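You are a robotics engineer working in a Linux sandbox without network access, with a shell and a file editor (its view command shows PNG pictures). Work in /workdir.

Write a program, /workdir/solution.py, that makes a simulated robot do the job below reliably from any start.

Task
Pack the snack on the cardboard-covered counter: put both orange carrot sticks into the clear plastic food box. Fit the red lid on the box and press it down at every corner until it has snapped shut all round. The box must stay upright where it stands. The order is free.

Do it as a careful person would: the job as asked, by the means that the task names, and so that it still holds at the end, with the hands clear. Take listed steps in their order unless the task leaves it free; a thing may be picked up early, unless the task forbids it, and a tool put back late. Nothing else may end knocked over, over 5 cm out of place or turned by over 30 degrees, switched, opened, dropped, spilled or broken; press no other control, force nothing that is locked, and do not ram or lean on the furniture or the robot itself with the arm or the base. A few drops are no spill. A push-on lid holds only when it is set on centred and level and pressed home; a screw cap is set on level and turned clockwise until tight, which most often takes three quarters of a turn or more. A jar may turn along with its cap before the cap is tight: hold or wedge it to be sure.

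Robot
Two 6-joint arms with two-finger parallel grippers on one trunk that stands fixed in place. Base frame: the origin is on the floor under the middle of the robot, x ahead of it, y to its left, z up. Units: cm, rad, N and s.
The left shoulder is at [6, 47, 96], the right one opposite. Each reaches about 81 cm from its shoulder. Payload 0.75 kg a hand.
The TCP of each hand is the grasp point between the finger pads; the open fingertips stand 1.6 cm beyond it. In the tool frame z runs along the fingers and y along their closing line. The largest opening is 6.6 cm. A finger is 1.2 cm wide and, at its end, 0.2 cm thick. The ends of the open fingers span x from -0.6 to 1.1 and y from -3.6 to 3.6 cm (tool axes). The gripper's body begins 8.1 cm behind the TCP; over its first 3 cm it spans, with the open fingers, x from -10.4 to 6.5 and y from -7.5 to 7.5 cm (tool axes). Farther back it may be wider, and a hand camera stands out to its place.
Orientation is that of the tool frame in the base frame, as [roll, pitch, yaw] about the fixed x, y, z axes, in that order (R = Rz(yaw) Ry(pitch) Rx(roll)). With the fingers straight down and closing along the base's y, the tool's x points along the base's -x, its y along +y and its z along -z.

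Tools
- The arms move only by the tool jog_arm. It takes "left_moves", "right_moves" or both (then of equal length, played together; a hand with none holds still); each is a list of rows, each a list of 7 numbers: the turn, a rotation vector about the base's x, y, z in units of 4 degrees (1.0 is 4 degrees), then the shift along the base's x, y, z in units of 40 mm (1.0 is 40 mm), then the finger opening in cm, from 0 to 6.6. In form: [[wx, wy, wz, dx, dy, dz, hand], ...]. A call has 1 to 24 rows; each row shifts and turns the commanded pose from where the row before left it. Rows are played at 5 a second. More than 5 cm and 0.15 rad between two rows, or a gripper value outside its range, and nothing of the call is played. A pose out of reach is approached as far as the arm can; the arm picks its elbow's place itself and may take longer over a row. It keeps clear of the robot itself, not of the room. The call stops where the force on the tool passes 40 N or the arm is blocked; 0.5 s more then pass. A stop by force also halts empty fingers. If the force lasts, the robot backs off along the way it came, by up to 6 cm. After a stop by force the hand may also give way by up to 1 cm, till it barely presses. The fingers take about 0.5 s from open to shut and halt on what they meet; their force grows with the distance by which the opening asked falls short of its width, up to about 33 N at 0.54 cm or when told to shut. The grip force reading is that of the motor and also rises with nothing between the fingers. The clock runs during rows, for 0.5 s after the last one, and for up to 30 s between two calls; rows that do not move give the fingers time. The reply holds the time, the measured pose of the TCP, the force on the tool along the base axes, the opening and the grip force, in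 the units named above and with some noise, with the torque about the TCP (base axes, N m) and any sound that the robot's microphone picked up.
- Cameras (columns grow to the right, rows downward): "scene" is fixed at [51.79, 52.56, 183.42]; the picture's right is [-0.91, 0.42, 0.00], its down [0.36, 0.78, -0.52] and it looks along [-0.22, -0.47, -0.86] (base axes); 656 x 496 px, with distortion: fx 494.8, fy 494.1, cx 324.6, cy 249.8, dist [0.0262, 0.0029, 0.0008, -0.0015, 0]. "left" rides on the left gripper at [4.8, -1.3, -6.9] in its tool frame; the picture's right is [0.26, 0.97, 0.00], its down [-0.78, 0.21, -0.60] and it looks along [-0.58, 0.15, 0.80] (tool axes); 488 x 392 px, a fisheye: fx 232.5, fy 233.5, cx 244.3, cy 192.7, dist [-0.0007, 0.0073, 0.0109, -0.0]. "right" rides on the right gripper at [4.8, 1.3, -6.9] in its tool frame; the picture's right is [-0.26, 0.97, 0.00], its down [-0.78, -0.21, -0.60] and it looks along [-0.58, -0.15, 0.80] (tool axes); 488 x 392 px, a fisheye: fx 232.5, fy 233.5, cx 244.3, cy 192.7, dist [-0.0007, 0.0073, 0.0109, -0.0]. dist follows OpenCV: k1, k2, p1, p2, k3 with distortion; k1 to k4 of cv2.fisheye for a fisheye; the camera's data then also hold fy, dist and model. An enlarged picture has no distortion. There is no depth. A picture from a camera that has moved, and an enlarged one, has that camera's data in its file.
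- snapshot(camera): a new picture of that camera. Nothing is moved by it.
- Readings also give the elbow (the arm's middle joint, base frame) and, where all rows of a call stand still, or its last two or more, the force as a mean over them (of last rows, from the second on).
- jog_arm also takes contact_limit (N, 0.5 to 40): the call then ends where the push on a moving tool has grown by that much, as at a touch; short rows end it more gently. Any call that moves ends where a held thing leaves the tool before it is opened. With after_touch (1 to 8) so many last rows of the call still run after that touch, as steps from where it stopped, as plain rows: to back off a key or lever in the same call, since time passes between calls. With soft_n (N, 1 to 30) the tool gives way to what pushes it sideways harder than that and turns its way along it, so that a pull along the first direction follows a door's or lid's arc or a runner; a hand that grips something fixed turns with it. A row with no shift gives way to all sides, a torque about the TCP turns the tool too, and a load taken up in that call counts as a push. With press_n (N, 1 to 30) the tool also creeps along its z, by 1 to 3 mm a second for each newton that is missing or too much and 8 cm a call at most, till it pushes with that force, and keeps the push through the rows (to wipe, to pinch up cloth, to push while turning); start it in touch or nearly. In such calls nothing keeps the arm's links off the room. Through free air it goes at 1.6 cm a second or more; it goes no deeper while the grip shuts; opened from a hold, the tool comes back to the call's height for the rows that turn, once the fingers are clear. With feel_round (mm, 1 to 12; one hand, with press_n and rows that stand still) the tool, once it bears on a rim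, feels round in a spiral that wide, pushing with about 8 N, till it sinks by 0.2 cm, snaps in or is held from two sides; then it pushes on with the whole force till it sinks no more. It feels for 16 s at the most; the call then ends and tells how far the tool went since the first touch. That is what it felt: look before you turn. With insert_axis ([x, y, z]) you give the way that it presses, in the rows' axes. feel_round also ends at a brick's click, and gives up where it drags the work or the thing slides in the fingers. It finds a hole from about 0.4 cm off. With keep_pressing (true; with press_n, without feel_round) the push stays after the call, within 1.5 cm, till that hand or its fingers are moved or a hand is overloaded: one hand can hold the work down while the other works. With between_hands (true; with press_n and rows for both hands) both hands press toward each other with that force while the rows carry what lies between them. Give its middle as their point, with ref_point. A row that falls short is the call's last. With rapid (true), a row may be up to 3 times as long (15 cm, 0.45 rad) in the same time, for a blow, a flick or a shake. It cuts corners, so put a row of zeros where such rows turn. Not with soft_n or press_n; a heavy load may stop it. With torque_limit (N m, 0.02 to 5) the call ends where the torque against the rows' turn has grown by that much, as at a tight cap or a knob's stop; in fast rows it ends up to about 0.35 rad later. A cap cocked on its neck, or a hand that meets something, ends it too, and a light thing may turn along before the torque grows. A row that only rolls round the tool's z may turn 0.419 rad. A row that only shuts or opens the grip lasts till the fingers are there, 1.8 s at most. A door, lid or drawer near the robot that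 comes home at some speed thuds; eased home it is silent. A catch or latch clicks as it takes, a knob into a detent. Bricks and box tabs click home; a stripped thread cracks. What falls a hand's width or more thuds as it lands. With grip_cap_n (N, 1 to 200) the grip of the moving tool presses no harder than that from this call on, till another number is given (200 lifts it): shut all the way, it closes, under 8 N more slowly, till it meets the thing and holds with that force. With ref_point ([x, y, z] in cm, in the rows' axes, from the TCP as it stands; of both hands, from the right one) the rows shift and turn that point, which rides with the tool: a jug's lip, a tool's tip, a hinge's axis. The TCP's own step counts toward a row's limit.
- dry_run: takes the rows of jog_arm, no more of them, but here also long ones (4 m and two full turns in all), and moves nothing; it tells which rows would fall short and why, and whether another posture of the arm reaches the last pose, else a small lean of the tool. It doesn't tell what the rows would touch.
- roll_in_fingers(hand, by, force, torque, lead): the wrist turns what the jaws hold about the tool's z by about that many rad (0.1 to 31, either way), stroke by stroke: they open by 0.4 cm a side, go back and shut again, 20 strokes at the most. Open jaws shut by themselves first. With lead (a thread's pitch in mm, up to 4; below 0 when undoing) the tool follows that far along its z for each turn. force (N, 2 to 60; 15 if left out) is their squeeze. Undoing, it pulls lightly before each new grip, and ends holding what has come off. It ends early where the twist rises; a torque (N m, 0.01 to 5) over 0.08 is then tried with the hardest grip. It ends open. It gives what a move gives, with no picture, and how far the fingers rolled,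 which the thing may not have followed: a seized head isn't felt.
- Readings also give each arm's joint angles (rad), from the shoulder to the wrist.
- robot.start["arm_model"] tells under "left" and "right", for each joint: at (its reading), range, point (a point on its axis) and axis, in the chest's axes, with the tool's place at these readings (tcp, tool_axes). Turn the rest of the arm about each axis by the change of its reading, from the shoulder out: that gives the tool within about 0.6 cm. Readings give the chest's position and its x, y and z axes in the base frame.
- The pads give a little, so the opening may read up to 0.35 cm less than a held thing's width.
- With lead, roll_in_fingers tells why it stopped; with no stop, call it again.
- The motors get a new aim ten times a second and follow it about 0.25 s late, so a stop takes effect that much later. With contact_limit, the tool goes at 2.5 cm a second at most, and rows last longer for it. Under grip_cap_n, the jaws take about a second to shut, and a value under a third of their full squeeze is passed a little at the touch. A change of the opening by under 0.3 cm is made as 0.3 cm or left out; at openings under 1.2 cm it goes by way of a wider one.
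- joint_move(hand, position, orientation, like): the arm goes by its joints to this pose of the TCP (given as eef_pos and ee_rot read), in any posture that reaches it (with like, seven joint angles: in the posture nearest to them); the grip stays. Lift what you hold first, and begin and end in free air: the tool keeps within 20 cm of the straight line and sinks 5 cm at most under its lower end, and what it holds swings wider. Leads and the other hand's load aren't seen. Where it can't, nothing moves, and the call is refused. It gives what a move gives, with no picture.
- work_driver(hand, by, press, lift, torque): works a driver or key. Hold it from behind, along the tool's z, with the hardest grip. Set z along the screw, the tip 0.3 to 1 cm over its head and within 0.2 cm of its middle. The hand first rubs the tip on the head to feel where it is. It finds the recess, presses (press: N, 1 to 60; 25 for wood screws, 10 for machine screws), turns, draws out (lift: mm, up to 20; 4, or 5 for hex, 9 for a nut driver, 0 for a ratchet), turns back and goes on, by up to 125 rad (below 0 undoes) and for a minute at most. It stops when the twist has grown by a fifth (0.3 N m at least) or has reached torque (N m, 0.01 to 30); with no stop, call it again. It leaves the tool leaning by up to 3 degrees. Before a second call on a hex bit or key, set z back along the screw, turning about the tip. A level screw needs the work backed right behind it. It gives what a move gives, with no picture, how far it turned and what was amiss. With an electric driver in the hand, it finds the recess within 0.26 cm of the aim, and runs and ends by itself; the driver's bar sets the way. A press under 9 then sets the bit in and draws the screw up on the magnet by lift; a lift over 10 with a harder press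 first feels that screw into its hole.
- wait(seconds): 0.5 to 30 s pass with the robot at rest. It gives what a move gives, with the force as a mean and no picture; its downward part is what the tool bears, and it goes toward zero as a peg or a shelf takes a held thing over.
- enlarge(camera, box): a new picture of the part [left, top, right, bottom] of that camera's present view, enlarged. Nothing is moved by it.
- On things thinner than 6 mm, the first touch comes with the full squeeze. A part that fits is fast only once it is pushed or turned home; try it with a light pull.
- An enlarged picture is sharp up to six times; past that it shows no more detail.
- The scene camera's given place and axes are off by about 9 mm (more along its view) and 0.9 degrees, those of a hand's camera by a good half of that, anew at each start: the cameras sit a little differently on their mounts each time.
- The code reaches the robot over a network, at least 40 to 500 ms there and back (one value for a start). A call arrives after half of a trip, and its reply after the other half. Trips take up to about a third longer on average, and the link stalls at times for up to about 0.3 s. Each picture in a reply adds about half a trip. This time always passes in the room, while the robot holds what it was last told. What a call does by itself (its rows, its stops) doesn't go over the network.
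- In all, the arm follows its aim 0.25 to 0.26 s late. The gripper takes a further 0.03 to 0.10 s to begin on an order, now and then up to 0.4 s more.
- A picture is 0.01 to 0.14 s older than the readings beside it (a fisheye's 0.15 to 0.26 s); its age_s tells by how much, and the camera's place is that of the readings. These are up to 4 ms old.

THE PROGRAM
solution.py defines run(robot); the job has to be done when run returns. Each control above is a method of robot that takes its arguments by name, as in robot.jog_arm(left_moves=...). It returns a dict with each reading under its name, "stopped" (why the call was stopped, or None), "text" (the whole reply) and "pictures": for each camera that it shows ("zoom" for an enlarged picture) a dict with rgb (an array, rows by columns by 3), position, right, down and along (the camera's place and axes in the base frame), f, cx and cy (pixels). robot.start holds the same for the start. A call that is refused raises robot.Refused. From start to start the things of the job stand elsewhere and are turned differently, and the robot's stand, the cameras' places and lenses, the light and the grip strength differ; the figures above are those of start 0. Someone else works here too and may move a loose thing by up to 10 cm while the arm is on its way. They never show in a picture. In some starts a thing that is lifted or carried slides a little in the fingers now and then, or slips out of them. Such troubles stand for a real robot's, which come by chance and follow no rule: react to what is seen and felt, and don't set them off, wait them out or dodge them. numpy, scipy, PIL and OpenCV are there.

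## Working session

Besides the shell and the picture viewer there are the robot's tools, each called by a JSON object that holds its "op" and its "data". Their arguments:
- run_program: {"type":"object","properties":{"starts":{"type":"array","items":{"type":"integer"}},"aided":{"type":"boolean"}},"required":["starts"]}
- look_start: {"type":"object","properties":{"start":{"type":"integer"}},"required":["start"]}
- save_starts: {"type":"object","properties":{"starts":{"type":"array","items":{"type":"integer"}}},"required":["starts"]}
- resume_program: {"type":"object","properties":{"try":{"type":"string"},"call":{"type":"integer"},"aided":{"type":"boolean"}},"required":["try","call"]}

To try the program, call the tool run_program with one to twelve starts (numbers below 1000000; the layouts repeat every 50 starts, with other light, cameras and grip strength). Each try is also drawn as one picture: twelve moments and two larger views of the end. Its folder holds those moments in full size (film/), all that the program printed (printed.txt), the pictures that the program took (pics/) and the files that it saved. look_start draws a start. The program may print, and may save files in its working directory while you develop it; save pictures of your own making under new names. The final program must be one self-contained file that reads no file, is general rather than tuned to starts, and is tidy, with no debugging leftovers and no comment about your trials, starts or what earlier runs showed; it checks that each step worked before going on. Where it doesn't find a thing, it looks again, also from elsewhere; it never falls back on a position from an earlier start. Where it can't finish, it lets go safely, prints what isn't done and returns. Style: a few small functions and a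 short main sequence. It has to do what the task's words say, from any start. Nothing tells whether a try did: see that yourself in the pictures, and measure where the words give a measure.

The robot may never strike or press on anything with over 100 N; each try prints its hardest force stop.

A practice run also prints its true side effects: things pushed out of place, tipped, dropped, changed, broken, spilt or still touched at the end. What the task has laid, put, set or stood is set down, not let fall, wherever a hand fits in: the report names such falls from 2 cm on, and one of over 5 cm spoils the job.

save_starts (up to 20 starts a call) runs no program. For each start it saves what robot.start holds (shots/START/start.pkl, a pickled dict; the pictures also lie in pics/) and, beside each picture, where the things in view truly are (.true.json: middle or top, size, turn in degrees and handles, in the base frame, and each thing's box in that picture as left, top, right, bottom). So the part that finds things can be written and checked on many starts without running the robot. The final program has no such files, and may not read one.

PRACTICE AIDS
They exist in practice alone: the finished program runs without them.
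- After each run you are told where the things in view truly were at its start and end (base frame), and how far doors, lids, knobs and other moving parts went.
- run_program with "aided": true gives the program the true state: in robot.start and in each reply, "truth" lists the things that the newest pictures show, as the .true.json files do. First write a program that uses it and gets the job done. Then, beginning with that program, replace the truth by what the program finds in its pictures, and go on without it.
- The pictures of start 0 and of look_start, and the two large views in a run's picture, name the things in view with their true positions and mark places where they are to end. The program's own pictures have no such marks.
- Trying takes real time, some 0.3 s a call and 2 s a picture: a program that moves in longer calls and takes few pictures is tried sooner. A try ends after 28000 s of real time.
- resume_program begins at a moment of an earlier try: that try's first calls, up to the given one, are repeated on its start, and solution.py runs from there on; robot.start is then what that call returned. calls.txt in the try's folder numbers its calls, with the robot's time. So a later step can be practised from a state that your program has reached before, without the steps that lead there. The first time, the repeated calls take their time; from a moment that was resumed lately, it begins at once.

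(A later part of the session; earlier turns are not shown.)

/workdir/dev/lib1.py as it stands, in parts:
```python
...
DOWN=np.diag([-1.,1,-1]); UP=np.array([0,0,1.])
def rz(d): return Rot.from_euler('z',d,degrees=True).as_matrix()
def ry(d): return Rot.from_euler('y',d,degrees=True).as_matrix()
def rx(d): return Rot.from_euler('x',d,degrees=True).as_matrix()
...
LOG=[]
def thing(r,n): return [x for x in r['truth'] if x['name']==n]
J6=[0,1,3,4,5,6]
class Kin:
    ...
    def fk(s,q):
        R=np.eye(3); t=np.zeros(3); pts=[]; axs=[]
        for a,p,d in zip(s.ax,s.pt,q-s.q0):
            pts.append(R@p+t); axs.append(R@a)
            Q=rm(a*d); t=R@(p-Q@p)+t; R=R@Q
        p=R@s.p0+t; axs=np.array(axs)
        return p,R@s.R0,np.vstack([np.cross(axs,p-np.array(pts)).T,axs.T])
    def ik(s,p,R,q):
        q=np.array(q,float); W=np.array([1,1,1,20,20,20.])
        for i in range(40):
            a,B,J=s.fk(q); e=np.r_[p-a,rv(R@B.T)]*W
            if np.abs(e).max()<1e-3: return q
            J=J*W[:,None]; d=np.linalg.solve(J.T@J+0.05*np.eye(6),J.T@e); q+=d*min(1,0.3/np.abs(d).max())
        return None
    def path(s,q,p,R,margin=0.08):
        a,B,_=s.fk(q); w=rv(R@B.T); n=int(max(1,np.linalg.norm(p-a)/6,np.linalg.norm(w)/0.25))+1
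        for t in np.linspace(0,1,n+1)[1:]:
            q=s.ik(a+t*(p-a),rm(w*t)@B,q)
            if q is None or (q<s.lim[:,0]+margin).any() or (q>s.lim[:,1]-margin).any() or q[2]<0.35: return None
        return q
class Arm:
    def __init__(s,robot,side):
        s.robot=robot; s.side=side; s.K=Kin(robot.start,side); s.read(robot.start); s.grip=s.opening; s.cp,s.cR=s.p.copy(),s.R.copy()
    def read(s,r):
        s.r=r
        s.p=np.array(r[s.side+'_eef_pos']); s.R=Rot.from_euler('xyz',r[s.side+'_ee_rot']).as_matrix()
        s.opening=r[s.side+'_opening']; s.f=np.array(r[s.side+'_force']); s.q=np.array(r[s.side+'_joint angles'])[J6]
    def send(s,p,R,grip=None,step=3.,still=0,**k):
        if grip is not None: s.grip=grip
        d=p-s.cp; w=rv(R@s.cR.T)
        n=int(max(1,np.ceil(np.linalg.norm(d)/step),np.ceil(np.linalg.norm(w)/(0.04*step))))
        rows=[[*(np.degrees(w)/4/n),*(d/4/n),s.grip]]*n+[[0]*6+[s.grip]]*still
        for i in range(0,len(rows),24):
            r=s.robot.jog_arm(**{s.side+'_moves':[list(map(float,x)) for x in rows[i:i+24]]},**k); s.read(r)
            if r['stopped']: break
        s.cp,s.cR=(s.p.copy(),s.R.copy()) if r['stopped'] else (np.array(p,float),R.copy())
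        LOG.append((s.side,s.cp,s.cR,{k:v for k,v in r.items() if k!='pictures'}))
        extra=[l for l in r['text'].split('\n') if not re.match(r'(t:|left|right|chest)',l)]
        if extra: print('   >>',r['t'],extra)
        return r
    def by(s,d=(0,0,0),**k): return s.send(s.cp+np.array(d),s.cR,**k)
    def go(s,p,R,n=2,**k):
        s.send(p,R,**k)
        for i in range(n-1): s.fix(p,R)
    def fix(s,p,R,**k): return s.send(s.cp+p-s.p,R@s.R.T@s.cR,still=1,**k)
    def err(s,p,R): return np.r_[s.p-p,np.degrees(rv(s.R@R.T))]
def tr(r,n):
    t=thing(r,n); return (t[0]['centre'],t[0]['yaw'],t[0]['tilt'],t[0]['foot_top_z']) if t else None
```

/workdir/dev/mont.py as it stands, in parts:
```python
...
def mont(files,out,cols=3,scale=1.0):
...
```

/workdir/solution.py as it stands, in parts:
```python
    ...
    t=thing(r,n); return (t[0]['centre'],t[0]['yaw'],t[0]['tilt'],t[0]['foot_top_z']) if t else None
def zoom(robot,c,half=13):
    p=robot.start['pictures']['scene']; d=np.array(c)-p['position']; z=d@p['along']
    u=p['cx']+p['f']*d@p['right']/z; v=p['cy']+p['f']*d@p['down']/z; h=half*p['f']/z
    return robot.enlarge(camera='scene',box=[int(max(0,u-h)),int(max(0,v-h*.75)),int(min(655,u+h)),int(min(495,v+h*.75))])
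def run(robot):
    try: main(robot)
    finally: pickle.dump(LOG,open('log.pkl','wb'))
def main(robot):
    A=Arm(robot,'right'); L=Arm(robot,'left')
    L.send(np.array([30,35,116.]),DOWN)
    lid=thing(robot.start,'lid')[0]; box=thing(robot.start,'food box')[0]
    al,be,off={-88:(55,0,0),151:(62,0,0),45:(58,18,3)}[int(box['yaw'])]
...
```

View /workdir/v/a.png

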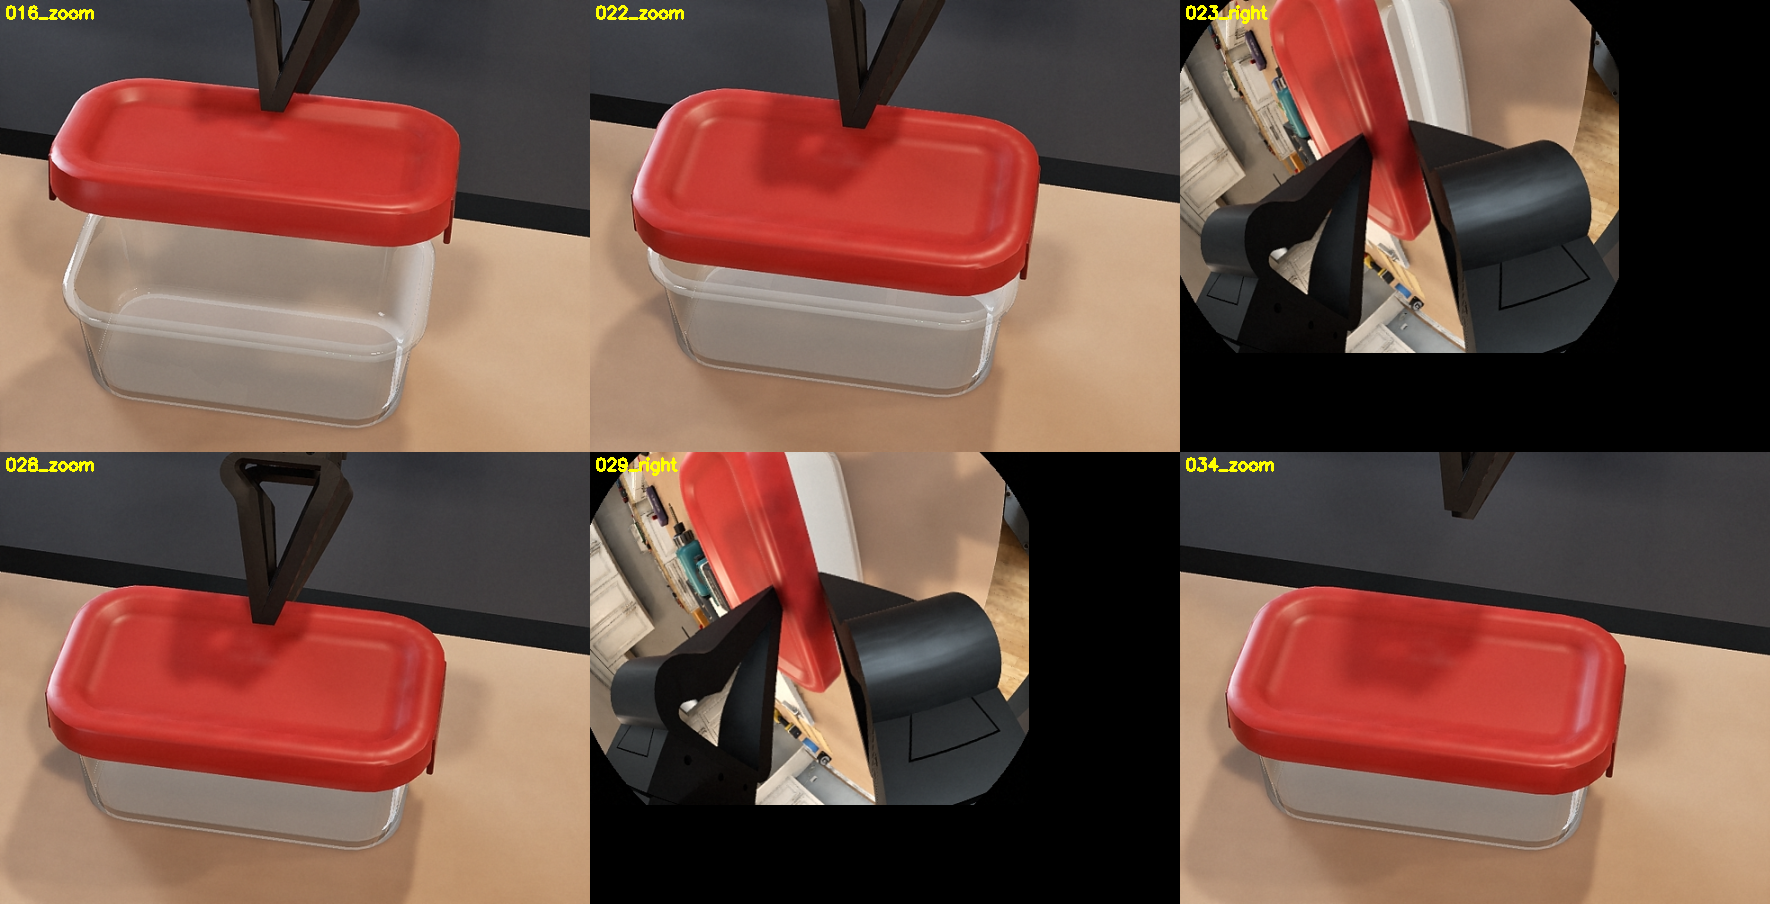

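```bash
cd /workdir; cat > /tmp/f.py <<'E'
import sys; sys.path.insert(0,'/workdir/dev')
from lib1 import *
st=pickle.load(open('shots/10/start.pkl','rb')); K=Kin(st,'right')
L=pickle.load(open('runs/009_start10/log.pkl','rb'))
qp=None
np.set_printoptions(precision=1,suppress=True,linewidth=220)
E=[];T=[]
for side,cp,cR,r in L:
    if side!='right': continue
    q=np.array(r['right_joint angles'])[J6]; p=np.array(r['right_eef_pos']); R=Rot.from_euler('xyz',r['right_ee_rot']).as_matrix()
    qm=K.ik(p,R,q); qc=K.ik(cp,cR,q); J=K.fk(qm)[2]
    tau=J[:3].T@np.array(r['right_force'])/100+J[3:].T@np.array(r['right_torque'])
    if len(E)<34: print('%5.1f'%r['t'],'dq',(qm-(qp if qp is not None else qm))*1e3,'lag',(qc-qm)*1e3,'tau',tau*10,'fk',(qm-q)*1e3 if len(E)%8==0 else ''); 
    qp=qm; E.append(qc-qm);T.append(tau)
E=np.array(E);T=np.array(T)
for j in range(6):
    a,b=np.polyfit(E[:,j],T[:,j],1); print(j,'kp %.1f off %.2f res %.3f'%(-a,b,np.std(T[:,j]-a*E[:,j]-b)))
E
python3 /tmp/f.py; sed -n 22,30p runs/009_start10/calls.txt
```

```text
  6.3 dq [0. 0. 0. 0. 0. 0.] lag [ 14.4  10.9  19.2 -52.   -6.   63.4] tau [ 18.    6.  -30.   -6.1 -19.3   0.7] fk [-0.  -1.  -1.   0.6 -0.4  0.2]
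  7.7 dq [ -27.5  130.6  132.3 -175.3 -151.9  285.7] lag [  4.8  46.1   9.6 -54.3   4.   75.5] tau [  6.9 -14.6 -18.   -4.2   2.3   0.9] fk 
  8.9 dq [ -2.1  45.8  11.8 -59.3  -4.4  76.5] lag [ 11.1  48.8   5.2 -47.8  15.7  73.9] tau [  0.6 -16.1 -13.9  -4.3   4.8   0.4] fk 
 10.2 dq [-63.8  51.5   0.4 -78.1 -55.2  46.5] lag [  4.6  53.7   0.7 -51.2  12.5  78.3] tau [  2.9 -15.3  -2.1   0.8   8.5   0.2] fk 
 11.4 dq [-1.   2.2 -1.1 -2.8  1.1  0.3] lag [  5.1  55.4  -2.9 -42.8  10.5  77.2] tau [  3.  -18.7  -3.6   0.1  10.3   0.1] fk 
 12.6 dq [-3.1 -0.9 -2.3  7.6 -4.3 -6.3] lag [  8.7  58.   -4.  -42.1  12.7  82.6] tau [  0.3 -20.1  13.5   4.4  16.8  -1.2] fk 
 14.5 dq [-3.   4.  -0.9 -1.1 -2.8  4.6] lag [ 11.7  54.   -3.1 -41.   15.4  77.9] tau [ -2.2 -18.1   2.7   0.4  12.4  -0.3] fk 
 17.1 dq [  -2.3 -222.5 -241.4  324.4  192.6 -552.7] lag [ 14.    4.7   4.4 -42.6   2.8  59.5] tau [ 6.6 24.8 21.1  9.8 -8.1 -0. ] fk 
 20.2 dq [  99.   713.8 -797.9   44.6   81.9  -38.9] lag [  9.2  18.2 -12.3 -34.2   1.4  34.1] tau [-30.4   4.3  41.6   8.3  28.5  -0.3] fk [-0.8  1.5 -1.2 -0.4 -0.2 -1.1]
 21.4 dq [  9.1  20.1 -14.4 -32.7   1.   30.6] lag [  8.9  16.9 -11.1 -35.5   3.   36.9] tau [-29.6  -0.5  38.4  10.5  29.    0.5] fk 
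 24.3 dq [ -52.9   31.1 -104.6  248.6   32.3 -170.8] lag [  2.7  13.   -3.1 -31.3  -7.9  31.6] tau [-22.9   9.6  47.9   7.6  32.1  -0.3] fk 
 25.5 dq [-4.4 -0.7  5.3  0.3 -6.2 -0.4] lag [  1.6  11.2   3.9 -33.9 -12.6  35.3] tau [ 10.1 -19.4 -21.9  -4.5  -6.2  -0.2] fk 
 26.9 dq [ -1.6   0.4  26.7  -5.5 -20.5  18.1] lag [  1.7  10.5   6.7 -37.4 -13.7  38.8] tau [  6.4 -12.7 -19.3  -3.5  -6.5   0.2] fk 
 28.1 dq [-1.5  0.1  1.5 -0.3 -2.2  0.1] lag [  1.1  11.9   4.4 -37.1 -13.5  37.8] tau [  2.8 -23.4 -16.9  -4.1   0.4   0.3] fk 
 30.2 dq [ -0.2   3.4  28.2 -12.6 -26.9  28.4] lag [  1.3  17.9   1.  -35.9 -10.2  36.4] tau [  5.3 -28.4 -21.   -4.9  -0.4  -0.1] fk 
 31.6 dq [  0.2  10.4  14.2  -7.3 -16.6  19.5] lag [  1.9  19.2   1.  -38.  -10.9  38.5] tau [  5.6 -20.3 -17.7  -3.4  -1.5   0.3] fk 
 33.0 dq [ -0.6   6.7  15.2  -6.5 -16.6  15.6] lag [  2.5  19.9   0.1 -39.6  -9.1  40.8] tau [  7.2 -24.  -20.4  -4.1  -2.1   0.2] fk [ 0.2  1.  -1.   2.6 -0.9 -1. ]
 36.4 dq [ 0.3  0.4  0.9 -1.7 -0.   1.1] lag [  2.2  19.5  -0.8 -37.9  -9.   39.6] tau [-5.8  3.   9.3  2.5  4.6  0.4] fk 
 38.1 dq [ 50.3 -15.2   0.6  13.   76.   -2.2] lag [  8.2 -23.8 -10.3 -30.5   0.7  28.6] tau [-3.5 37.7 21.2  6.8 -4.6 -0.1] fk 
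 39.3 dq [   0.3  -23.5 -102.2   30.7   89.9  -93. ] lag [  7.9 -24.3  -7.2 -29.2  -2.6  28.8] tau [-1.7 35.3 19.9  6.2 -4.  -0.2] fk 
 42.3 dq [-228.6   13.8  -58.   656.8 -399.3  328.6] lag [  0.7  18.2 -15.1 -13.5   0.8  21.7] tau [  6.4 -34.  -27.4  -0.4  -7.4  -0.9] fk 
 43.4 dq [ -2.9  22.9 -11.3   4.3   0.9  11.3] lag [  4.3  13.7 -19.6 -31.    1.3  32.1] tau [-2.5 12.1 53.6  0.9 33.6 -0.2] fk 
 44.6 dq [  0.1   7.5  40.7  -5.6 -54.9   8.5] lag [  4.2  16.   -8.5 -32.   -5.   33.4] tau [  1.6 -29.4 -25.1   0.1  -6.9   0.3] fk 
 46.0 dq [  0.2   0.8  11.6  -2.3 -18.3   4.9] lag [  4.   18.3  -8.  -31.5  -1.7  31. ] tau [  1.2 -35.2 -29.7   0.1  -8.4   0.3] fk 
 47.4 dq [  0.2   1.    5.7  -1.3 -16.8   2.1] lag [  3.9  20.6  -2.1 -32.    0.3  31.5] tau [  4.6 -69.6 -64.8   0.4 -22.9   0.9] fk [-1.  -0.4 -1.   0.5  1.5  0.3]
 48.7 dq [ -0.1  -2.5  10.5  -2.4 -22.    2.7] lag [  4.   26.7  -1.3 -31.5   7.5  31.4] tau [  0.7 -89.4 -91.1  -1.6 -35.3   0.5] fk 
 50.1 dq [  0.7  -3.2   9.5  -1.  -17.4  -0.1] lag [  3.3  33.7   0.2 -32.5  10.3  34.3] tau [  4.5 -92.6 -89.1  -1.3 -32.7   0. ] fk 
 51.5 dq [  1.5  -0.9   6.1  -3.  -13.1   5.2] lag [  1.7  38.6   4.7 -31.6   8.8  31.9] tau [   5.6 -103.6  -98.4   -0.6  -36.4    0.9] fk 
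 52.9 dq [  1.4   0.    3.9   2.2 -11.4  -0.5] lag [  0.3  42.9  11.  -35.9   5.8  35.2] tau [  13.2 -113.   -98.3    0.7  -33.9    0.5] fk 
 54.2 dq [  6.   -2.   11.2  -0.4 -20.6   3.7] lag [ -5.7  49.4   9.7 -37.7  12.1  34.4] tau [  22.3 -131.5 -120.1    2.8  -44.     1. ] fk 
 55.4 dq [ -9.7   4.7 -58.    5.8 126.4 -13.8] lag [  4.   15.1 -21.4 -27.8   3.3  26.5] tau [ 5.1 17.1 55.2  2.2 32.4 -0.3] fk 
 57.2 dq [-293.5 -177.6  236.   238.2  -31.1 -417.5] lag [  5.9 -20.4  -3.8 -19.6  -7.3  20. ] tau [ -0.7   5.7 -43.    1.  -32.   -0.5] fk 
 58.3 dq [ -2.3 -13.3  -0.6   1.3   2.1  -4.8] lag [ 14.2 -26.4  -8.4 -41.4 -16.1  45.3] tau [-0.4 35.6 13.4 -0.1 -0.5  0.5] fk [ 0.1  0.9 -0.4  0.1  0.4 -0.8]
 59.5 dq [ -1.1  -1.6  44.1  10.7 -62.  -13.3] lag [ 15.3 -11.8  -2.5 -44.5 -16.8  48.3] tau [ -4.1  -2.9 -38.6   0.1 -22.   -0.4] fk 
0 kp 63.9 off 0.47 res 0.762
1 kp 116.7 off -0.79 res 3.168
2 kp 319.4 off -3.11 res 3.158
3 kp -7.2 off 0.31 res 0.325
4 kp -19.7 off -0.63 res 2.015
5 kp -0.5 off -0.03 res 0.048
22 33.0 s jog_arm
23 33.2 s enlarge
24 33.6 s snapshot
25 36.4 s jog_arm
26 38.1 s jog_arm
27 39.3 s jog_arm
28 39.6 s enlarge
29 42.3 s jog_arm
30 43.4 s jog_arm
```

```bash
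cd /workdir; python3 - <<'E'
s=open('dev/lib1.py').read()
s=s.replace("s.K=Kin(robot.start,side); s.read(robot.start); s.grip=s.opening;","s.K=Kin(robot.start,side) if 'arm_model' in robot.start else None; s.read(robot.start); s.grip=float(np.clip(s.opening,0,6.6));")
s=s.replace("(t:|left|right|chest)","(t:|left|right|chest|stops so)")
s+='''
def zoom(robot,c,half=13):
    p=robot.start['pictures'].get('scene') or robot.snapshot(camera='scene')['pictures']['scene']; d=np.array(c)-p['position']; z=d@p['along']
    u=p['cx']+p['f']*d@p['right']/z; v=p['cy']+p['f']*d@p['down']/z; h=half*p['f']/z
    return robot.enlarge(camera='scene',box=[int(max(0,u-h)),int(max(0,v-h*.75)),int(min(655,u+h)),int(min(495,v+h*.75))])
def run(robot):
    import sys
    sys.stdout=open('out.txt','w')
    try: main(robot)
    finally: pickle.dump(LOG,open('log.pkl','wb')); sys.stdout.close(); sys.stdout=sys.__stdout__
'''
open('dev/lib1.py','w').write(s)
E
cat > dev/e7.py <<'E'
def main(robot):
    print(robot.start.keys())
    A=Arm(robot,'right')
    bc=np.array(thing(robot.start,'food box')[0]['centre'])
    rad=np.degrees(np.arctan2(bc[1]+47,bc[0]-6))
    R=rz(rad)@ry(-25)@DOWN
    for u,v in ((0,0),(-1,-1),(1,1),(-1,1),(1,-1)):
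        t=thing(A.r,'lid')[0]
        tip=np.array([*t['centre'][:2],101])+rz(t['yaw'])@np.array([u*5.6,v*2.2,0]); p=tip-1.57*R[:,2]
        A.go(p,R,grip=0)
        A.by([0,0,-2.6],step=1)
        for i in range(9):
            r=A.by([0,0,-0.35],still=2); print(u,v,'tip',(A.p+1.57*A.R[:,2]),A.f,tr(r,'lid'),tr(r,'food box')[2:])
            if A.f[2]>28 or r['stopped']: break
        A.send(p+[0,0,1],R); print('lifted',tr(A.r,'lid'),tr(r,'food box'))
    al=50; t=thing(A.r,'lid')[0]
    G=ry(-al)@rz(90)@DOWN
    a=np.radians(al); y=np.array([np.cos(a),0,np.sin(a)]); z=np.array([np.sin(a),0,-np.cos(a)])
    g=np.array([-3.7,0,0])+0.6*z-1.0*y-1.57*z
    c=np.array([*t['centre'][:2],t['foot_top_z'][1]]); Y=rz(t['yaw']+90); p,R=c+Y@g,Y@G; zz=R[:,2]
    A.send(p-zz*3+3*UP,R,grip=3.2)
    A.go(p-zz*2,R); A.send(A.cp+zz*2,A.cR,step=0.7); A.fix(p,R)
    r=A.by(grip=0,still=4); print('shut',A.err(p,R),A.opening,tr(r,'lid'),tr(r,'food box'))
    r=A.by([0,0,3],step=0.7); print('up',A.err(p,R),A.opening,tr(r,'lid'),tr(r,'food box'))
    zoom(robot,bc+[0,0,3])
E
cat dev/lib1.py dev/e7.py > solution.py
```

```text
(no output)
```

{"op": "resume_program", "data": {"try": "009_start10", "call": 28, "aided": true}}

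```text
start 10: the program ran to its end; ended at 143 s after 74 calls; force stops 0; side effects: food box/cap is still touched; picture: runs/010_start10/film.png
truly, at the start (base frame, cm): carrot stick middle [50.4, 14.7, 92.0], turned -33.0 degrees; food box middle [40.8, -3.8, 94.5], turned -88.0 degrees; carrot stick middle [32.7, 19.2, 92.0], turned -138.0 degrees; lid middle [36.0, -27.0, 93.3], turned -90.0 degrees; battery pack middle [56.9, 1.0, 94.1], turned -90.0 degrees; outer right hinge screw middle [59.7, 13.6, 94.6], slid to 0.0 (shut 0.0, open 1.2); inner right hinge screw middle [59.7, 18.4, 94.6], slid to 0.0 (shut 0.0, open 1.2); right door hinge middle [61.8, 16.0, 93.8], slid to -0.0 (shut 0.0, open 0.8)
truly, at the end (base frame, cm): carrot stick middle [50.4, 14.7, 92.0], turned -33.0 degrees; food box middle [41.1, -3.8, 95.5], turned -90.0 degrees; carrot stick middle [32.7, 19.2, 92.0], turned -138.0 degrees; lid middle [41.1, -3.8, 98.4], turned -90.0 degrees; battery pack middle [56.9, 1.0, 94.1], turned -90.0 degrees; outer right hinge screw middle [59.7, 13.6, 94.6], slid to 0.0 (shut 0.0, open 1.2); inner right hinge screw middle [59.7, 18.4, 94.6], slid to 0.0 (shut 0.0, open 1.2); cordless driver trigger middle [68.1, -1.8, 94.1], slid to -0.0 (shut 0.0, open 0.8); right door hinge middle [61.8, 16.0, 93.8], slid to -0.0 (shut 0.0, open 0.8); cordless driver middle [67.1, -0.8, 94.1], turned -90.0 degrees; driver bit middle [72.5, -9.1, 94.1], turned to -0.0 degrees (shut 0.0, open 360.0); left door hinge middle [61.8, 42.0, 93.8], slid to -0.0 (shut 0.0, open 0.8); quartz offcut middle [67.0, -35.0, 92.5], turned -93.0 degrees
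truly, parts that move: outer right hinge screw slides from 0 (shut) to 12 (open) mm: 0 at the start, 0 to 0 on the way, 0 at the end; inner right hinge screw slides from 0 (shut) to 12 (open) mm: 0 at the start, 0 to 0 on the way, 0 at the end; right door hinge slides from 0 (shut) to 8 (open) mm: -0 at the start, -0 to -0 on the way, -0 at the end; left door hinge slides from 0 (shut) to 8 (open) mm: -0 at the start, -0 to -0 on the way, -0 at the end; cordless driver trigger slides from 0 (shut) to 8 (open) mm: -0 at the start, -0 to -0 on the way, -0 at the end; driver bit turns from 0 (shut) to 360 (open) degrees: -0 at the start, -0 to -0 on the way, -0 at the end
```

```bash
cd /workdir; d=$(ls -dt runs/*|head -1); echo $d; cut -c1-170 $d/out.txt
```

```text
runs/010_start10
dict_keys(['stopped', 'text', 't', 'left_eef_pos', 'left_ee_rot', 'left_force', 'left_torque', 'left_opening', 'left_finger_force', 'left_joint angles', 'left_elbow', 'ri
0 0 tip [40.94 -3.67 99.15] [1.4 1.4 5.7] ([40.8, -3.8, 97.6], -88.0, 0, [96.7, 98.4]) (0, [91.5, 97.6])
0 0 tip [40.95 -3.7  98.81] [1.  2.1 6.3] ([40.8, -3.8, 97.6], -88.0, 0, [96.7, 98.4]) (0, [91.5, 97.6])
0 0 tip [40.94 -3.7  98.41] [0.8 2.5 6.5] ([40.8, -3.8, 97.6], -88.0, 0, [96.7, 98.4]) (0, [91.5, 97.6])
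0 0 tip [41.06 -3.59 98.38] [ 3.4  4.5 12.2] ([40.9, -3.7, 97.5], -88.0, 0, [96.7, 98.4]) (0, [91.5, 97.6])
0 0 tip [41.14 -3.48 98.33] [ 5.6  8.9 15.5] ([41.0, -3.6, 97.5], -88.0, 0, [96.7, 98.4]) (0, [91.5, 97.6])
   >> 53.0 ['heard: snap']
0 0 tip [41.15 -3.44 98.28] [ 5.9  7.3 16.1] ([41.0, -3.6, 97.4], -88.0, 0, [96.6, 98.3]) (0, [91.5, 97.6])
0 0 tip [41.17 -3.42 98.28] [ 6.6  7.9 18. ] ([41.0, -3.6, 97.4], -88.0, 0, [96.6, 98.3]) (0, [91.5, 97.6])
0 0 tip [41.18 -3.4  98.28] [ 5.1  7.2 19.2] ([41.0, -3.6, 97.4], -88.0, 0, [96.6, 98.3]) (0, [91.5, 97.6])
0 0 tip [41.21 -3.38 98.27] [ 3.6  6.8 21.8] ([41.1, -3.5, 97.4], -88.0, 0, [96.6, 98.3]) (0, [91.5, 97.6])
lifted ([40.9, -3.8, 97.4], -88.0, 0, [96.6, 98.3]) ([41.1, -3.5, 94.5], -88.0, 0, [91.5, 97.6])
-1 -1 tip [38.36  2.08 98.32] [1.7 4.4 5.9] ([40.9, -3.8, 97.4], -88.0, 0, [96.6, 98.3]) (0, [91.5, 97.6])
-1 -1 tip [38.43  2.23 98.28] [ 7.8 11.6 13.3] ([40.9, -3.7, 97.5], -89.0, 1, [96.6, 98.4]) (0, [91.5, 97.7])
-1 -1 tip [38.52  2.33 98.25] [ 7.4 12.8 15. ] ([41.0, -3.6, 97.5], -89.0, 1, [96.5, 98.4]) (1, [91.5, 97.7])
-1 -1 tip [38.54  2.35 98.26] [ 6.9 11.2 15.8] ([41.0, -3.6, 97.5], -89.0, 1, [96.5, 98.5]) (1, [91.5, 97.7])
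-1 -1 tip [38.56  2.38 98.25] [ 7. 11. 18.] ([41.0, -3.5, 97.5], -89.0, 1, [96.5, 98.5]) (1, [91.5, 97.7])
-1 -1 tip [38.58  2.38 98.26] [ 6.4 10.5 18.3] ([41.0, -3.5, 97.5], -89.0, 1, [96.5, 98.4]) (1, [91.5, 97.7])
-1 -1 tip [38.6   2.41 98.25] [ 5.5 10.8 20.5] ([41.0, -3.5, 97.5], -90.0, 1, [96.5, 98.4]) (1, [91.5, 97.7])
-1 -1 tip [38.59  2.49 98.27] [ 4.9  8.3 21.1] ([41.0, -3.5, 97.5], -90.0, 1, [96.5, 98.5]) (1, [91.4, 97.8])
-1 -1 tip [38.59  2.57 98.26] [ 4.4  9.4 23.3] ([41.0, -3.4, 97.6], -90.0, 1, [96.5, 98.6]) (1, [91.4, 97.9])
lifted ([41.0, -3.8, 97.4], -89.0, 0, [96.6, 98.3]) ([41.1, -3.4, 94.7], -89.0, 1, [91.4, 97.9])
1 1 tip [43.19 -9.57 98.82] [8.5 8.  4.4] ([41.0, -3.8, 97.4], -89.0, 0, [96.6, 98.3]) (0, [91.5, 97.6])
1 1 tip [43.2  -9.63 98.61] [7.7 7.4 4. ] ([41.0, -3.8, 97.4], -89.0, 0, [96.6, 98.3]) (0, [91.5, 97.6])
1 1 tip [43.17 -9.64 98.26] [6.9 7.6 4.7] ([41.0, -3.8, 97.4], -89.0, 0, [96.6, 98.3]) (0, [91.5, 97.6])
1 1 tip [43.27 -9.55 98.24] [8.6 9.6 8.7] ([41.0, -3.7, 97.4], -89.0, 0, [96.6, 98.3]) (0, [91.5, 97.6])
1 1 tip [43.3  -9.54 98.25] [9.2 8.2 9.8] ([41.1, -3.7, 97.4], -88.0, 0, [96.6, 98.3]) (0, [91.5, 97.6])
1 1 tip [43.32 -9.49 98.23] [ 8.6  7.9 11.5] ([41.1, -3.7, 97.4], -88.0, 0, [96.6, 98.3]) (0, [91.5, 97.6])
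1 1 tip [43.34 -9.47 98.23] [ 7.6  7.4 13.5] ([41.1, -3.6, 97.4], -88.0, 0, [96.6, 98.3]) (0, [91.5, 97.6])
1 1 tip [43.37 -9.44 98.22] [ 6.4  6.2 15.3] ([41.1, -3.6, 97.4], -88.0, 0, [96.6, 98.3]) (0, [91.5, 97.6])
1 1 tip [43.41 -9.41 98.24] [ 7.3  6.2 16.2] ([41.1, -3.6, 97.4], -88.0, 0, [96.6, 98.3]) (0, [91.5, 97.6])
lifted ([41.1, -3.7, 97.4], -90.0, 0, [96.6, 98.3]) ([41.1, -3.6, 94.5], -88.0, 0, [91.5, 97.6])
-1 1 tip [43.24  2.33 98.28] [12.3 16.7 13.4] ([41.2, -3.7, 97.5], -90.0, 0, [96.6, 98.4]) (0, [91.5, 97.7])
-1 1 tip [43.27  2.36 98.27] [11.2 16.1 14. ] ([41.2, -3.6, 97.5], -90.0, 1, [96.5, 98.4]) (1, [91.5, 97.7])
-1 1 tip [43.28  2.37 98.28] [10.7 15.4 14.4] ([41.2, -3.6, 97.5], -90.0, 1, [96.5, 98.4]) (1, [91.5, 97.7])
-1 1 tip [43.3   2.39 98.27] [ 9.9 15.1 16.8] ([41.2, -3.6, 97.5], -90.0, 1, [96.5, 98.4]) (1, [91.5, 97.7])
-1 1 tip [43.34  2.43 98.27] [ 9.  11.9 18.4] ([41.2, -3.6, 97.5], -90.0, 1, [96.5, 98.5]) (1, [91.4, 97.7])
-1 1 tip [43.33  2.4  98.26] [ 9.9 13.3 19.1] ([41.2, -3.6, 97.5], -90.0, 0, [96.6, 98.4]) (0, [91.5, 97.6])
-1 1 tip [43.36  2.44 98.27] [ 6.6  8.  19.2] ([41.3, -3.6, 97.5], -90.0, 1, [96.5, 98.5]) (1, [91.5, 97.7])
-1 1 tip [43.4   2.48 98.27] [ 7.9 12.4 22.2] ([41.3, -3.5, 97.5], -90.0, 1, [96.5, 98.5]) (1, [91.4, 97.7])
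-1 1 tip [43.41  2.48 98.27] [ 8.4 12.2 22.6] ([41.3, -3.5, 97.5], -90.0, 1, [96.5, 98.4]) (1, [91.5, 97.7])
lifted ([41.2, -3.8, 97.4], -90.0, 0, [96.6, 98.3]) ([41.3, -3.5, 94.6], -89.0, 1, [91.5, 97.7])
1 -1 tip [38.82 -9.68 98.7 ] [8.1 9.7 4. ] ([41.2, -3.8, 97.4], -90.0, 0, [96.6, 98.3]) (0, [91.5, 97.6])
1 -1 tip [38.88 -9.57 98.64] [7.3 9.3 5.9] ([41.3, -3.7, 97.4], -90.0, 0, [96.6, 98.3]) (0, [91.5, 97.6])
1 -1 tip [38.9  -9.55 98.63] [7.4 9.4 7.9] ([41.3, -3.7, 97.4], -90.0, 0, [96.6, 98.3]) (0, [91.5, 97.6])
1 -1 tip [38.91 -9.55 98.62] [7.7 8.5 9.5] ([41.3, -3.7, 97.4], -90.0, 0, [96.6, 98.3]) (0, [91.5, 97.6])
1 -1 tip [38.94 -9.53 98.62] [ 5.7  7.6 11.7] ([41.3, -3.7, 97.4], -90.0, 0, [96.6, 98.3]) (0, [91.5, 97.6])
1 -1 tip [38.96 -9.49 98.61] [ 5.9  6.7 13.8] ([41.3, -3.6, 97.4], -90.0, 0, [96.6, 98.3]) (0, [91.5, 97.6])
1 -1 tip [39.03 -9.44 98.63] [ 4.7  6.8 15.7] ([41.4, -3.6, 97.4], -90.0, 0, [96.6, 98.3]) (0, [91.5, 97.6])
1 -1 tip [39.06 -9.41 98.62] [ 4.9  6.4 19.1] ([41.4, -3.5, 97.4], -90.0, 0, [96.6, 98.3]) (0, [91.5, 97.6])
1 -1 tip [39.07 -9.38 98.62] [ 4.9  4.5 19.6] ([41.5, -3.5, 97.4], -90.0, 0, [96.6, 98.3]) (0, [91.5, 97.6])
lifted ([41.3, -3.7, 97.4], -90.0, 0, [96.6, 98.3]) ([41.5, -3.5, 94.5], -89.0, 0, [91.5, 97.6])
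shut [ 0.28 -0.07 -0.06 -0.17 -0.63 -0.01] 1.94 ([41.2, -3.7, 97.5], -90.0, 0, [96.6, 98.3]) ([41.3, -3.7, 94.6], -89.0, 0, [91.5, 97.6])
up [ 0.18 -0.08  0.92 -1.6   0.7  -0.31] 1.94 ([41.1, -3.8, 98.3], -90.0, 2, [97.2, 99.4]) ([41.0, -3.8, 95.4], -90.0, 2, [92.1, 98.7])
```

```bash
cd /workdir; python3 - <<'E'
import sys; sys.path.insert(0,'dev')
from lib1 import *; from mont import mont
for s in range(0,40,5):
    d=pickle.load(open(f'shots/{s}/start.pkl','rb'))
    for c in ('left','right'):
        p=d['pictures'][c]; R=Rot.from_euler('xyz',d[c+'_ee_rot']).as_matrix()
        print(s,c,R.T@(p['position']-d[c+'_eef_pos']),R.T@p['along'],p['f'],p['cx'],p['cy'],p['rgb'].shape,d['pictures']['scene']['f'],d['pictures']['scene']['rgb'].shape)
mont([cv2.imread(f'shots/{s}/pics/000_left.png') for s in range(1,13)],'v/a.png',4,0.95)
E
```

```text
0 left [ 4.76 -1.32 -6.88] [-0.58  0.15  0.8 ] 232.5 244.3 192.7 (392, 488, 3) 494.8 (496, 656, 3)
0 right [ 4.7   1.24 -6.92] [-0.58 -0.15  0.8 ] 232.5 244.3 192.7 (392, 488, 3) 494.8 (496, 656, 3)
5 left [ 4.77 -1.21 -6.9 ] [-0.58  0.15  0.8 ] 232.5 244.3 192.7 (392, 488, 3) 652.9 (496, 656, 3)
5 right [ 4.81  1.22 -6.89] [-0.58 -0.15  0.8 ] 232.5 244.3 192.7 (392, 488, 3) 652.9 (496, 656, 3)
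10 left [ 4.77 -1.21 -6.89] [-0.58  0.15  0.8 ] 232.5 244.3 192.7 (392, 488, 3) 575.7 (496, 656, 3)
10 right [ 4.83  1.29 -6.94] [-0.58 -0.15  0.8 ] 232.5 244.3 192.7 (392, 488, 3) 575.7 (496, 656, 3)
15 left [ 4.8  -1.29 -6.87] [-0.58  0.15  0.8 ] 232.5 244.3 192.7 (392, 488, 3) 570.2 (496, 656, 3)
15 right [ 4.74  1.29 -6.92] [-0.58 -0.15  0.8 ] 232.5 244.3 192.7 (392, 488, 3) 570.2 (496, 656, 3)
20 left [ 4.81 -1.32 -6.87] [-0.58  0.15  0.8 ] 232.5 244.3 192.7 (392, 488, 3) 670.2 (496, 656, 3)
20 right [ 4.72  1.24 -6.92] [-0.58 -0.15  0.8 ] 232.5 244.3 192.7 (392, 488, 3) 670.2 (496, 656, 3)
25 left [ 4.78 -1.3  -6.88] [-0.58  0.16  0.8 ] 232.5 244.3 192.7 (392, 488, 3) 670.2 (496, 656, 3)
25 right [ 4.75  1.22 -6.91] [-0.58 -0.15  0.8 ] 232.5 244.3 192.7 (392, 488, 3) 670.2 (496, 656, 3)
30 left [ 4.73 -1.31 -6.88] [-0.58  0.15  0.8 ] 232.5 244.3 192.7 (392, 488, 3) 634.1 (496, 656, 3)
30 right [ 4.8   1.31 -6.97] [-0.58 -0.15  0.8 ] 232.5 244.3 192.7 (392, 488, 3) 634.1 (496, 656, 3)
35 left [ 4.8  -1.31 -6.92] [-0.58  0.15  0.8 ] 232.5 244.3 192.7 (392, 488, 3) 599.8 (496, 656, 3)
35 right [ 4.75  1.24 -6.9 ] [-0.58 -0.15  0.8 ] 232.5 244.3 192.7 (392, 488, 3) 599.8 (496, 656, 3)
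```

View /workdir/v/a.png

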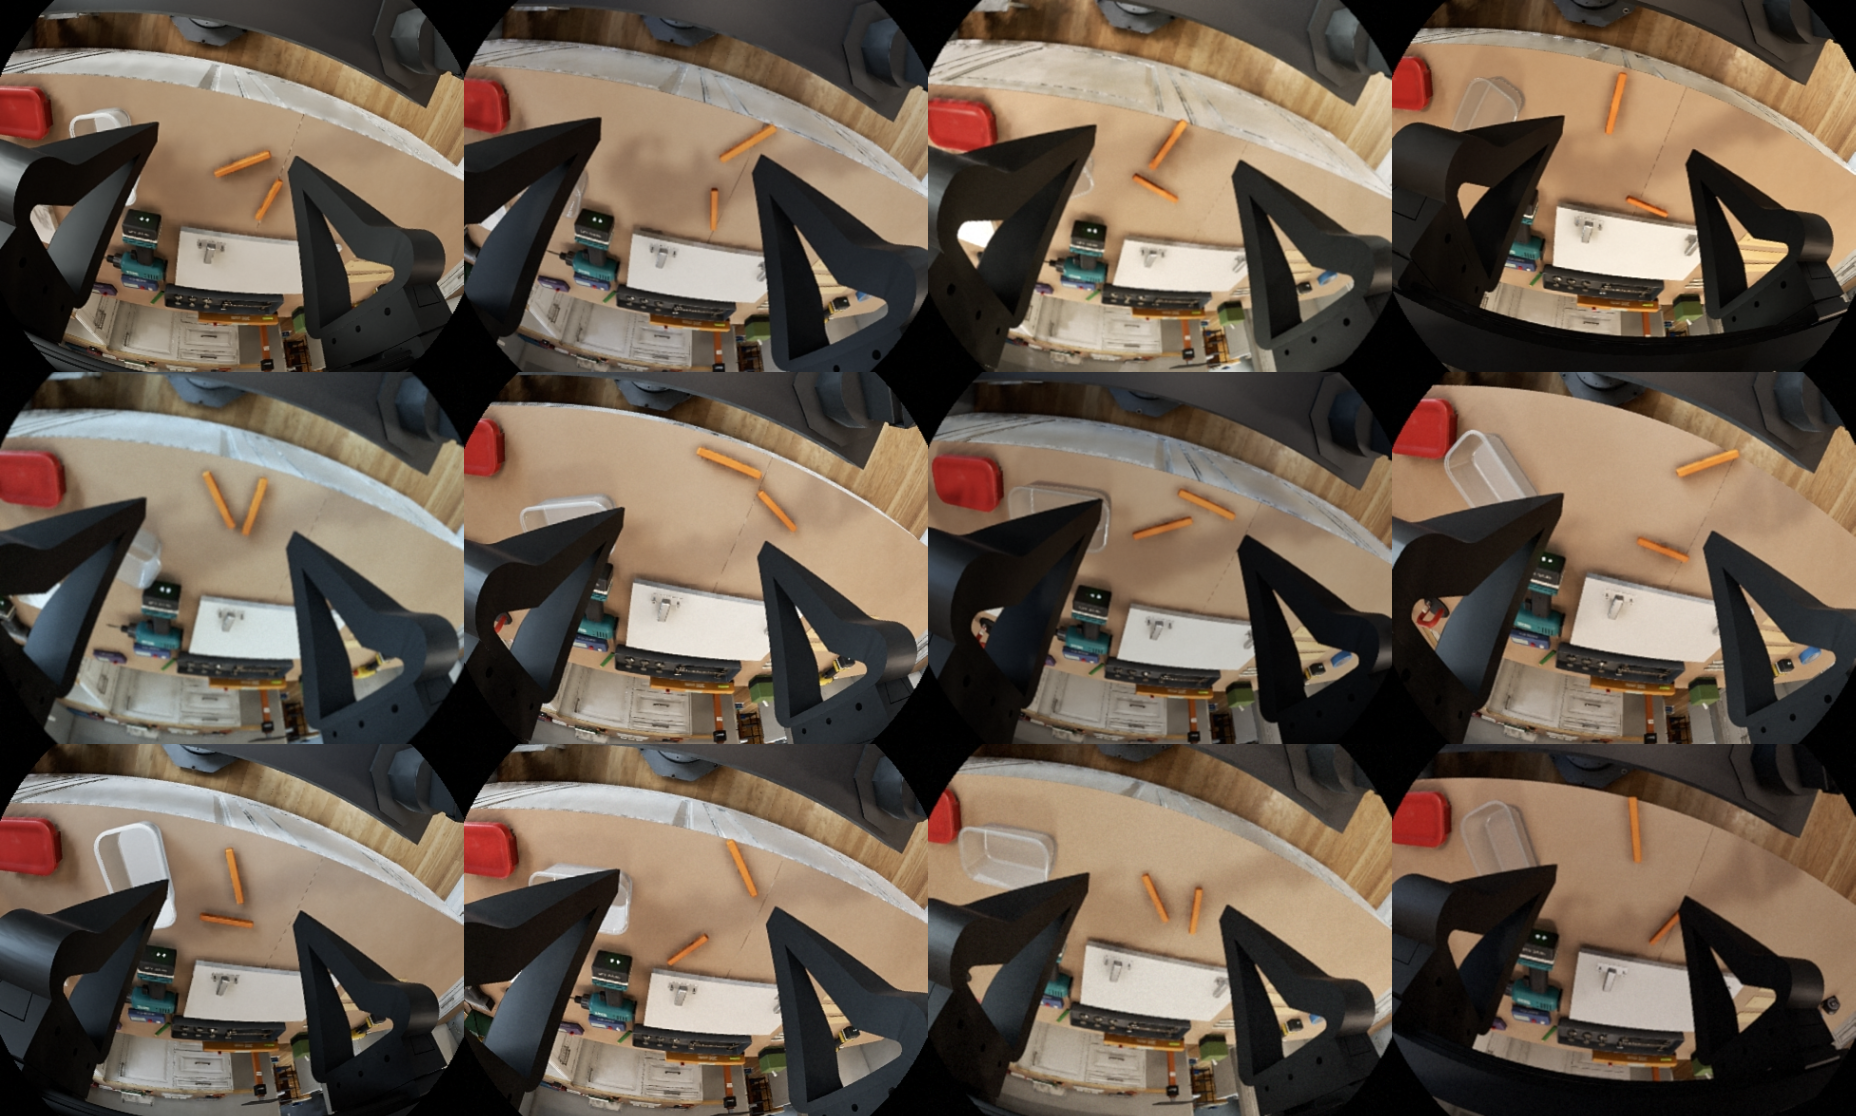

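```bash
cd /workdir; python3 - <<'E'
import cv2,numpy as np
d='runs/009_start10/pics/'
a=cv2.imread(d+'013_right.png');b=cv2.imread(d+'023_right.png')
def m(i): i=i.astype(float); return ((i[...,2]>1.7*i[...,1])&(i[...,2]>50)).astype(np.uint8)
o=b.copy(); cv2.drawContours(o,cv2.findContours(m(a),0,1)[0],-1,(0,255,0),1)
r=cv2.imread('runs/010_start10/pics/'+sorted(__import__('os').listdir('runs/010_start10/pics'))[-1])
cv2.imwrite('v/a.png',np.hstack([cv2.resize(a[:280,80:360],None,fx=2,fy=2),cv2.resize(o[:280,80:360],None,fx=2,fy=2)]))
E
```

```text
(no output)
```

View /workdir/v/a.png

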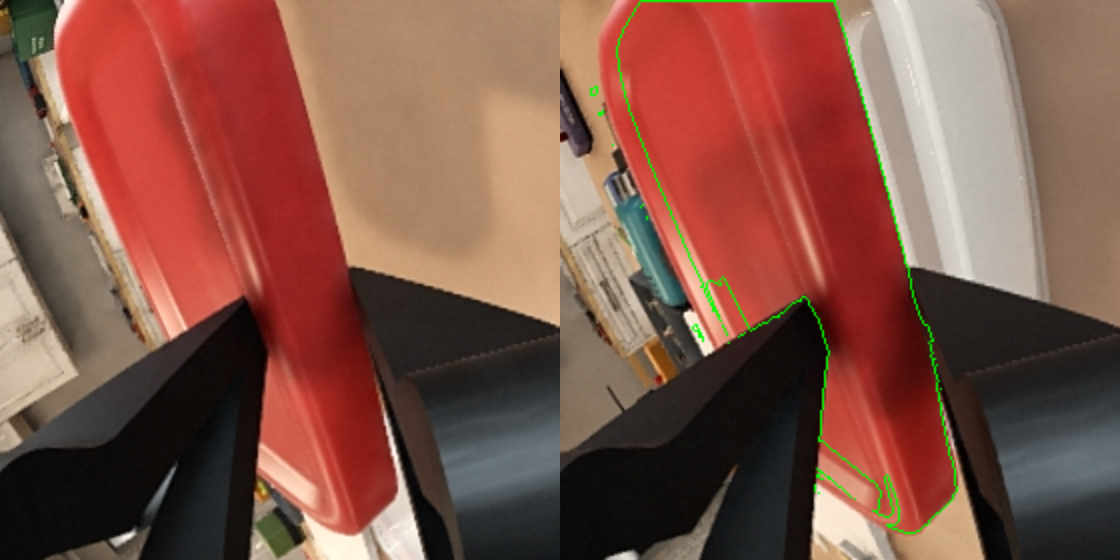

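```bash
cd /workdir; cat >> dev/lib1.py <<'E'
def project(p,X):
    d=np.atleast_2d(X)-p['position']; x,y,z=d@p['right'],d@p['down'],d@p['along']
    if p.get('model')=='fisheye':
        r=np.hypot(x,y)+1e-9; t=np.arctan2(r,z); k=p['dist']; s=t*(1+k[0]*t**2+k[1]*t**4+k[2]*t**6+k[3]*t**8)/r
    else: s=1/z
    return np.c_[p['cx']+p['f']*x*s,p['cy']+p.get('fy',p['f'])*y*s]
PICS=[]
def keep(r,tag):
    for k,p in r['pictures'].items(): PICS.append((tag,k,p,LOG[-1][3] if LOG else None)); pickle.dump(PICS,open('pics.pkl','wb'))
def handzoom(A,c,half=13):
    sg=1 if A.side=='right' else -1
    al=np.array([-0.578,-0.153*sg,0.802]); ri=np.array([-0.255*sg,0.967,0]); dn=np.cross(al,ri)
    p=dict(position=A.p+A.R@[4.78,1.28*sg,-6.9],right=A.R@ri,down=A.R@dn,along=A.R@al,f=232.5,cx=244.3,cy=192.7,model='fisheye',dist=[0,0.0073,0.0109,0])
    u,v=project(p,c)[0]; h=232*half/np.linalg.norm(c-p['position'])
    return A.robot.enlarge(camera=A.side,box=[int(max(0,u-h)),int(max(0,v-h*.8)),int(min(487,u+h)),int(min(391,v+h*.8))])
def watch_pose(c,az,el,dist):
    R=rz(az+180)@ry(-(90-el-12))@DOWN
    cam=c+dist*(rz(az)@ry(-el)@[1,0,0])
    return cam-R@[4.78,0,-6.9],R
def grasp(al,be,off,flip,deep=0.6):
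    G=ry(-al)@rx(be)@rz(90+flip)@DOWN
    a=np.radians(al); y=np.array([np.cos(a),0,np.sin(a)]); z=np.array([np.sin(a),0,-np.cos(a)])
    return np.array([-3.7,off,0])+(deep-0.6*abs(np.sin(np.radians(be))))*z-1.0*y-1.57*G[:,2],G
E
cat > dev/e8.py <<'E'
def main(robot):
    A=Arm(robot,'right'); L=Arm(robot,'left')
    lid=thing(robot.start,'lid')[0]; box=thing(robot.start,'food box')[0]; bc=np.array(box['centre'])
    al,be,off,cap,tests={-88:(52,0,0,200,[(0.25,0,0),(0,0.25,0),(-0.25,0,2),(0.5,0,0),(0,0.5,0)]),151:(52,0,0,8,[(0,-0.35,0),(-0.4,0,0),(0,0,-3.5),(0.35,0.35,0),(0,0.8,0)]),-123:(54,17,4.5,200,[(0,0,0),(0,0,0)]),45:(52,0,4.5,12,[(0,0,0),(0,0,0)])}[int(box['yaw'])]
    if int(box['yaw'])==-88:
        p=robot.start['pictures']['scene']; c=np.array([42,22,112.]); v=c-p['position']; v/=np.linalg.norm(v)
        x=np.cross(v,UP); x/=np.linalg.norm(x); z=np.cross(v,x)
        for X in (x,v):
            R=np.c_[X,np.cross(z,X),z]
            if L.K.path(L.q,c,R) is None: R=R@rz(180)
            L.go(c,R,grip=3); keep(zoom(robot,c-7*z,17),'gripper')
    L.go(*watch_pose(bc+2*UP,95,42,31),grip=6.6)
    rad=np.degrees(np.arctan2(bc[1]+47,bc[0]-6))
    az=rad+(box['yaw']+90-rad+90)%180-90
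    sg=1 if az<rad else -1
    g,G=grasp(al,sg*be,-sg*off,0)
    c=np.array([*lid['centre'][:2],94.2]); Y=rz(lid['yaw']+90)
    A.go(c+Y@g-(Y@G)[:,2]*14+2*UP,Y@G,grip=6.6)
    keep(robot.snapshot(camera='right'),'far')
    keep(robot.snapshot(camera='left'),'box'); keep(handzoom(L,bc),'box'); keep(zoom(robot,bc),'box')
    for k,(dx,dy,dw) in enumerate(tests):
        print('=== test',dx,dy,dw)
        if k:
            t=thing(A.r,'lid')[0]; c=np.array(t['centre'])+[0,0,0.85]; Y=rz(az+(t['yaw']+90-az+90)%180-90)
        p,R=c+Y@g,Y@G; zz=R[:,2]
        A.go(p-zz*2.5,R,grip=3.2)
        if not k: keep(robot.snapshot(camera='right'),'near')
        A.send(A.cp+zz*2.5,A.cR,step=0.8); A.fix(p,R)
        print('at',A.err(p,R),A.f,tr(A.r,'lid'))
        r=A.by(grip=0,still=5,grip_cap_n=cap); print('shut',A.opening,r['right_finger_force'],tr(r,'lid'))
        r=A.by([0,0,5 if k else 11],step=1.5); print('up',A.opening,tr(r,'lid'))
        if A.opening<1: break
        Y2=rz(az); c2=np.array([*bc[:2],102.5]); g2,G2=grasp(al-8,sg*be,-sg*off,0)
        A.send(c2+Y2@g2,Y2@G2,step=2.5); print('over',A.opening,tr(A.r,'lid'),A.q)
        if A.opening<1: break
        for h in (101.8,101.3,101.2,98.9):
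            t=thing(A.r,'lid')[0]; lc=np.array(t['centre']); b=thing(A.r,'food box')[0]
            dyaw=(b['yaw']+dw-t['yaw']+90)%180-90
            rise=lc[2]-(A.p+A.R@G2.T@(np.array([-4.2,-sg*off,-0.85])-g2))[2]+0.15
            tilt=t['tilt']*np.sign(rise) if h>101.25 else 0
            Q=rz(dyaw if h>100 else 0)@Y2@ry(tilt)@Y2.T
            goal=np.array([*b['centre'][:2],h-0.85])+Y2@[dx,dy,0]
            p,R=goal+Q@(A.p-lc),Q@A.R
            A.fix(p,R,step=0.7); print(h,'rise %.2f'%rise,A.f,A.opening,tr(A.r,'lid'),tr(A.r,'food box'))
            if h==101.2 and k<2: keep(handzoom(L,bc+3*UP),'hover'); keep(zoom(robot,bc+3*UP),'hover')
            if h==101.2 and k<1: keep(robot.snapshot(camera='right'),'hover')
        A.by(grip=3.2,still=3); print('open',tr(A.r,'lid'),tr(A.r,'food box'))
        A.by(-A.R[:,2]*4,step=1); print('back',tr(A.r,'lid'),tr(A.r,'food box'))
        if k in (0,len(tests)-1): keep(handzoom(L,bc+UP),'on')
E
cat dev/lib1.py dev/e8.py > solution.py
```

```text
(no output)
```

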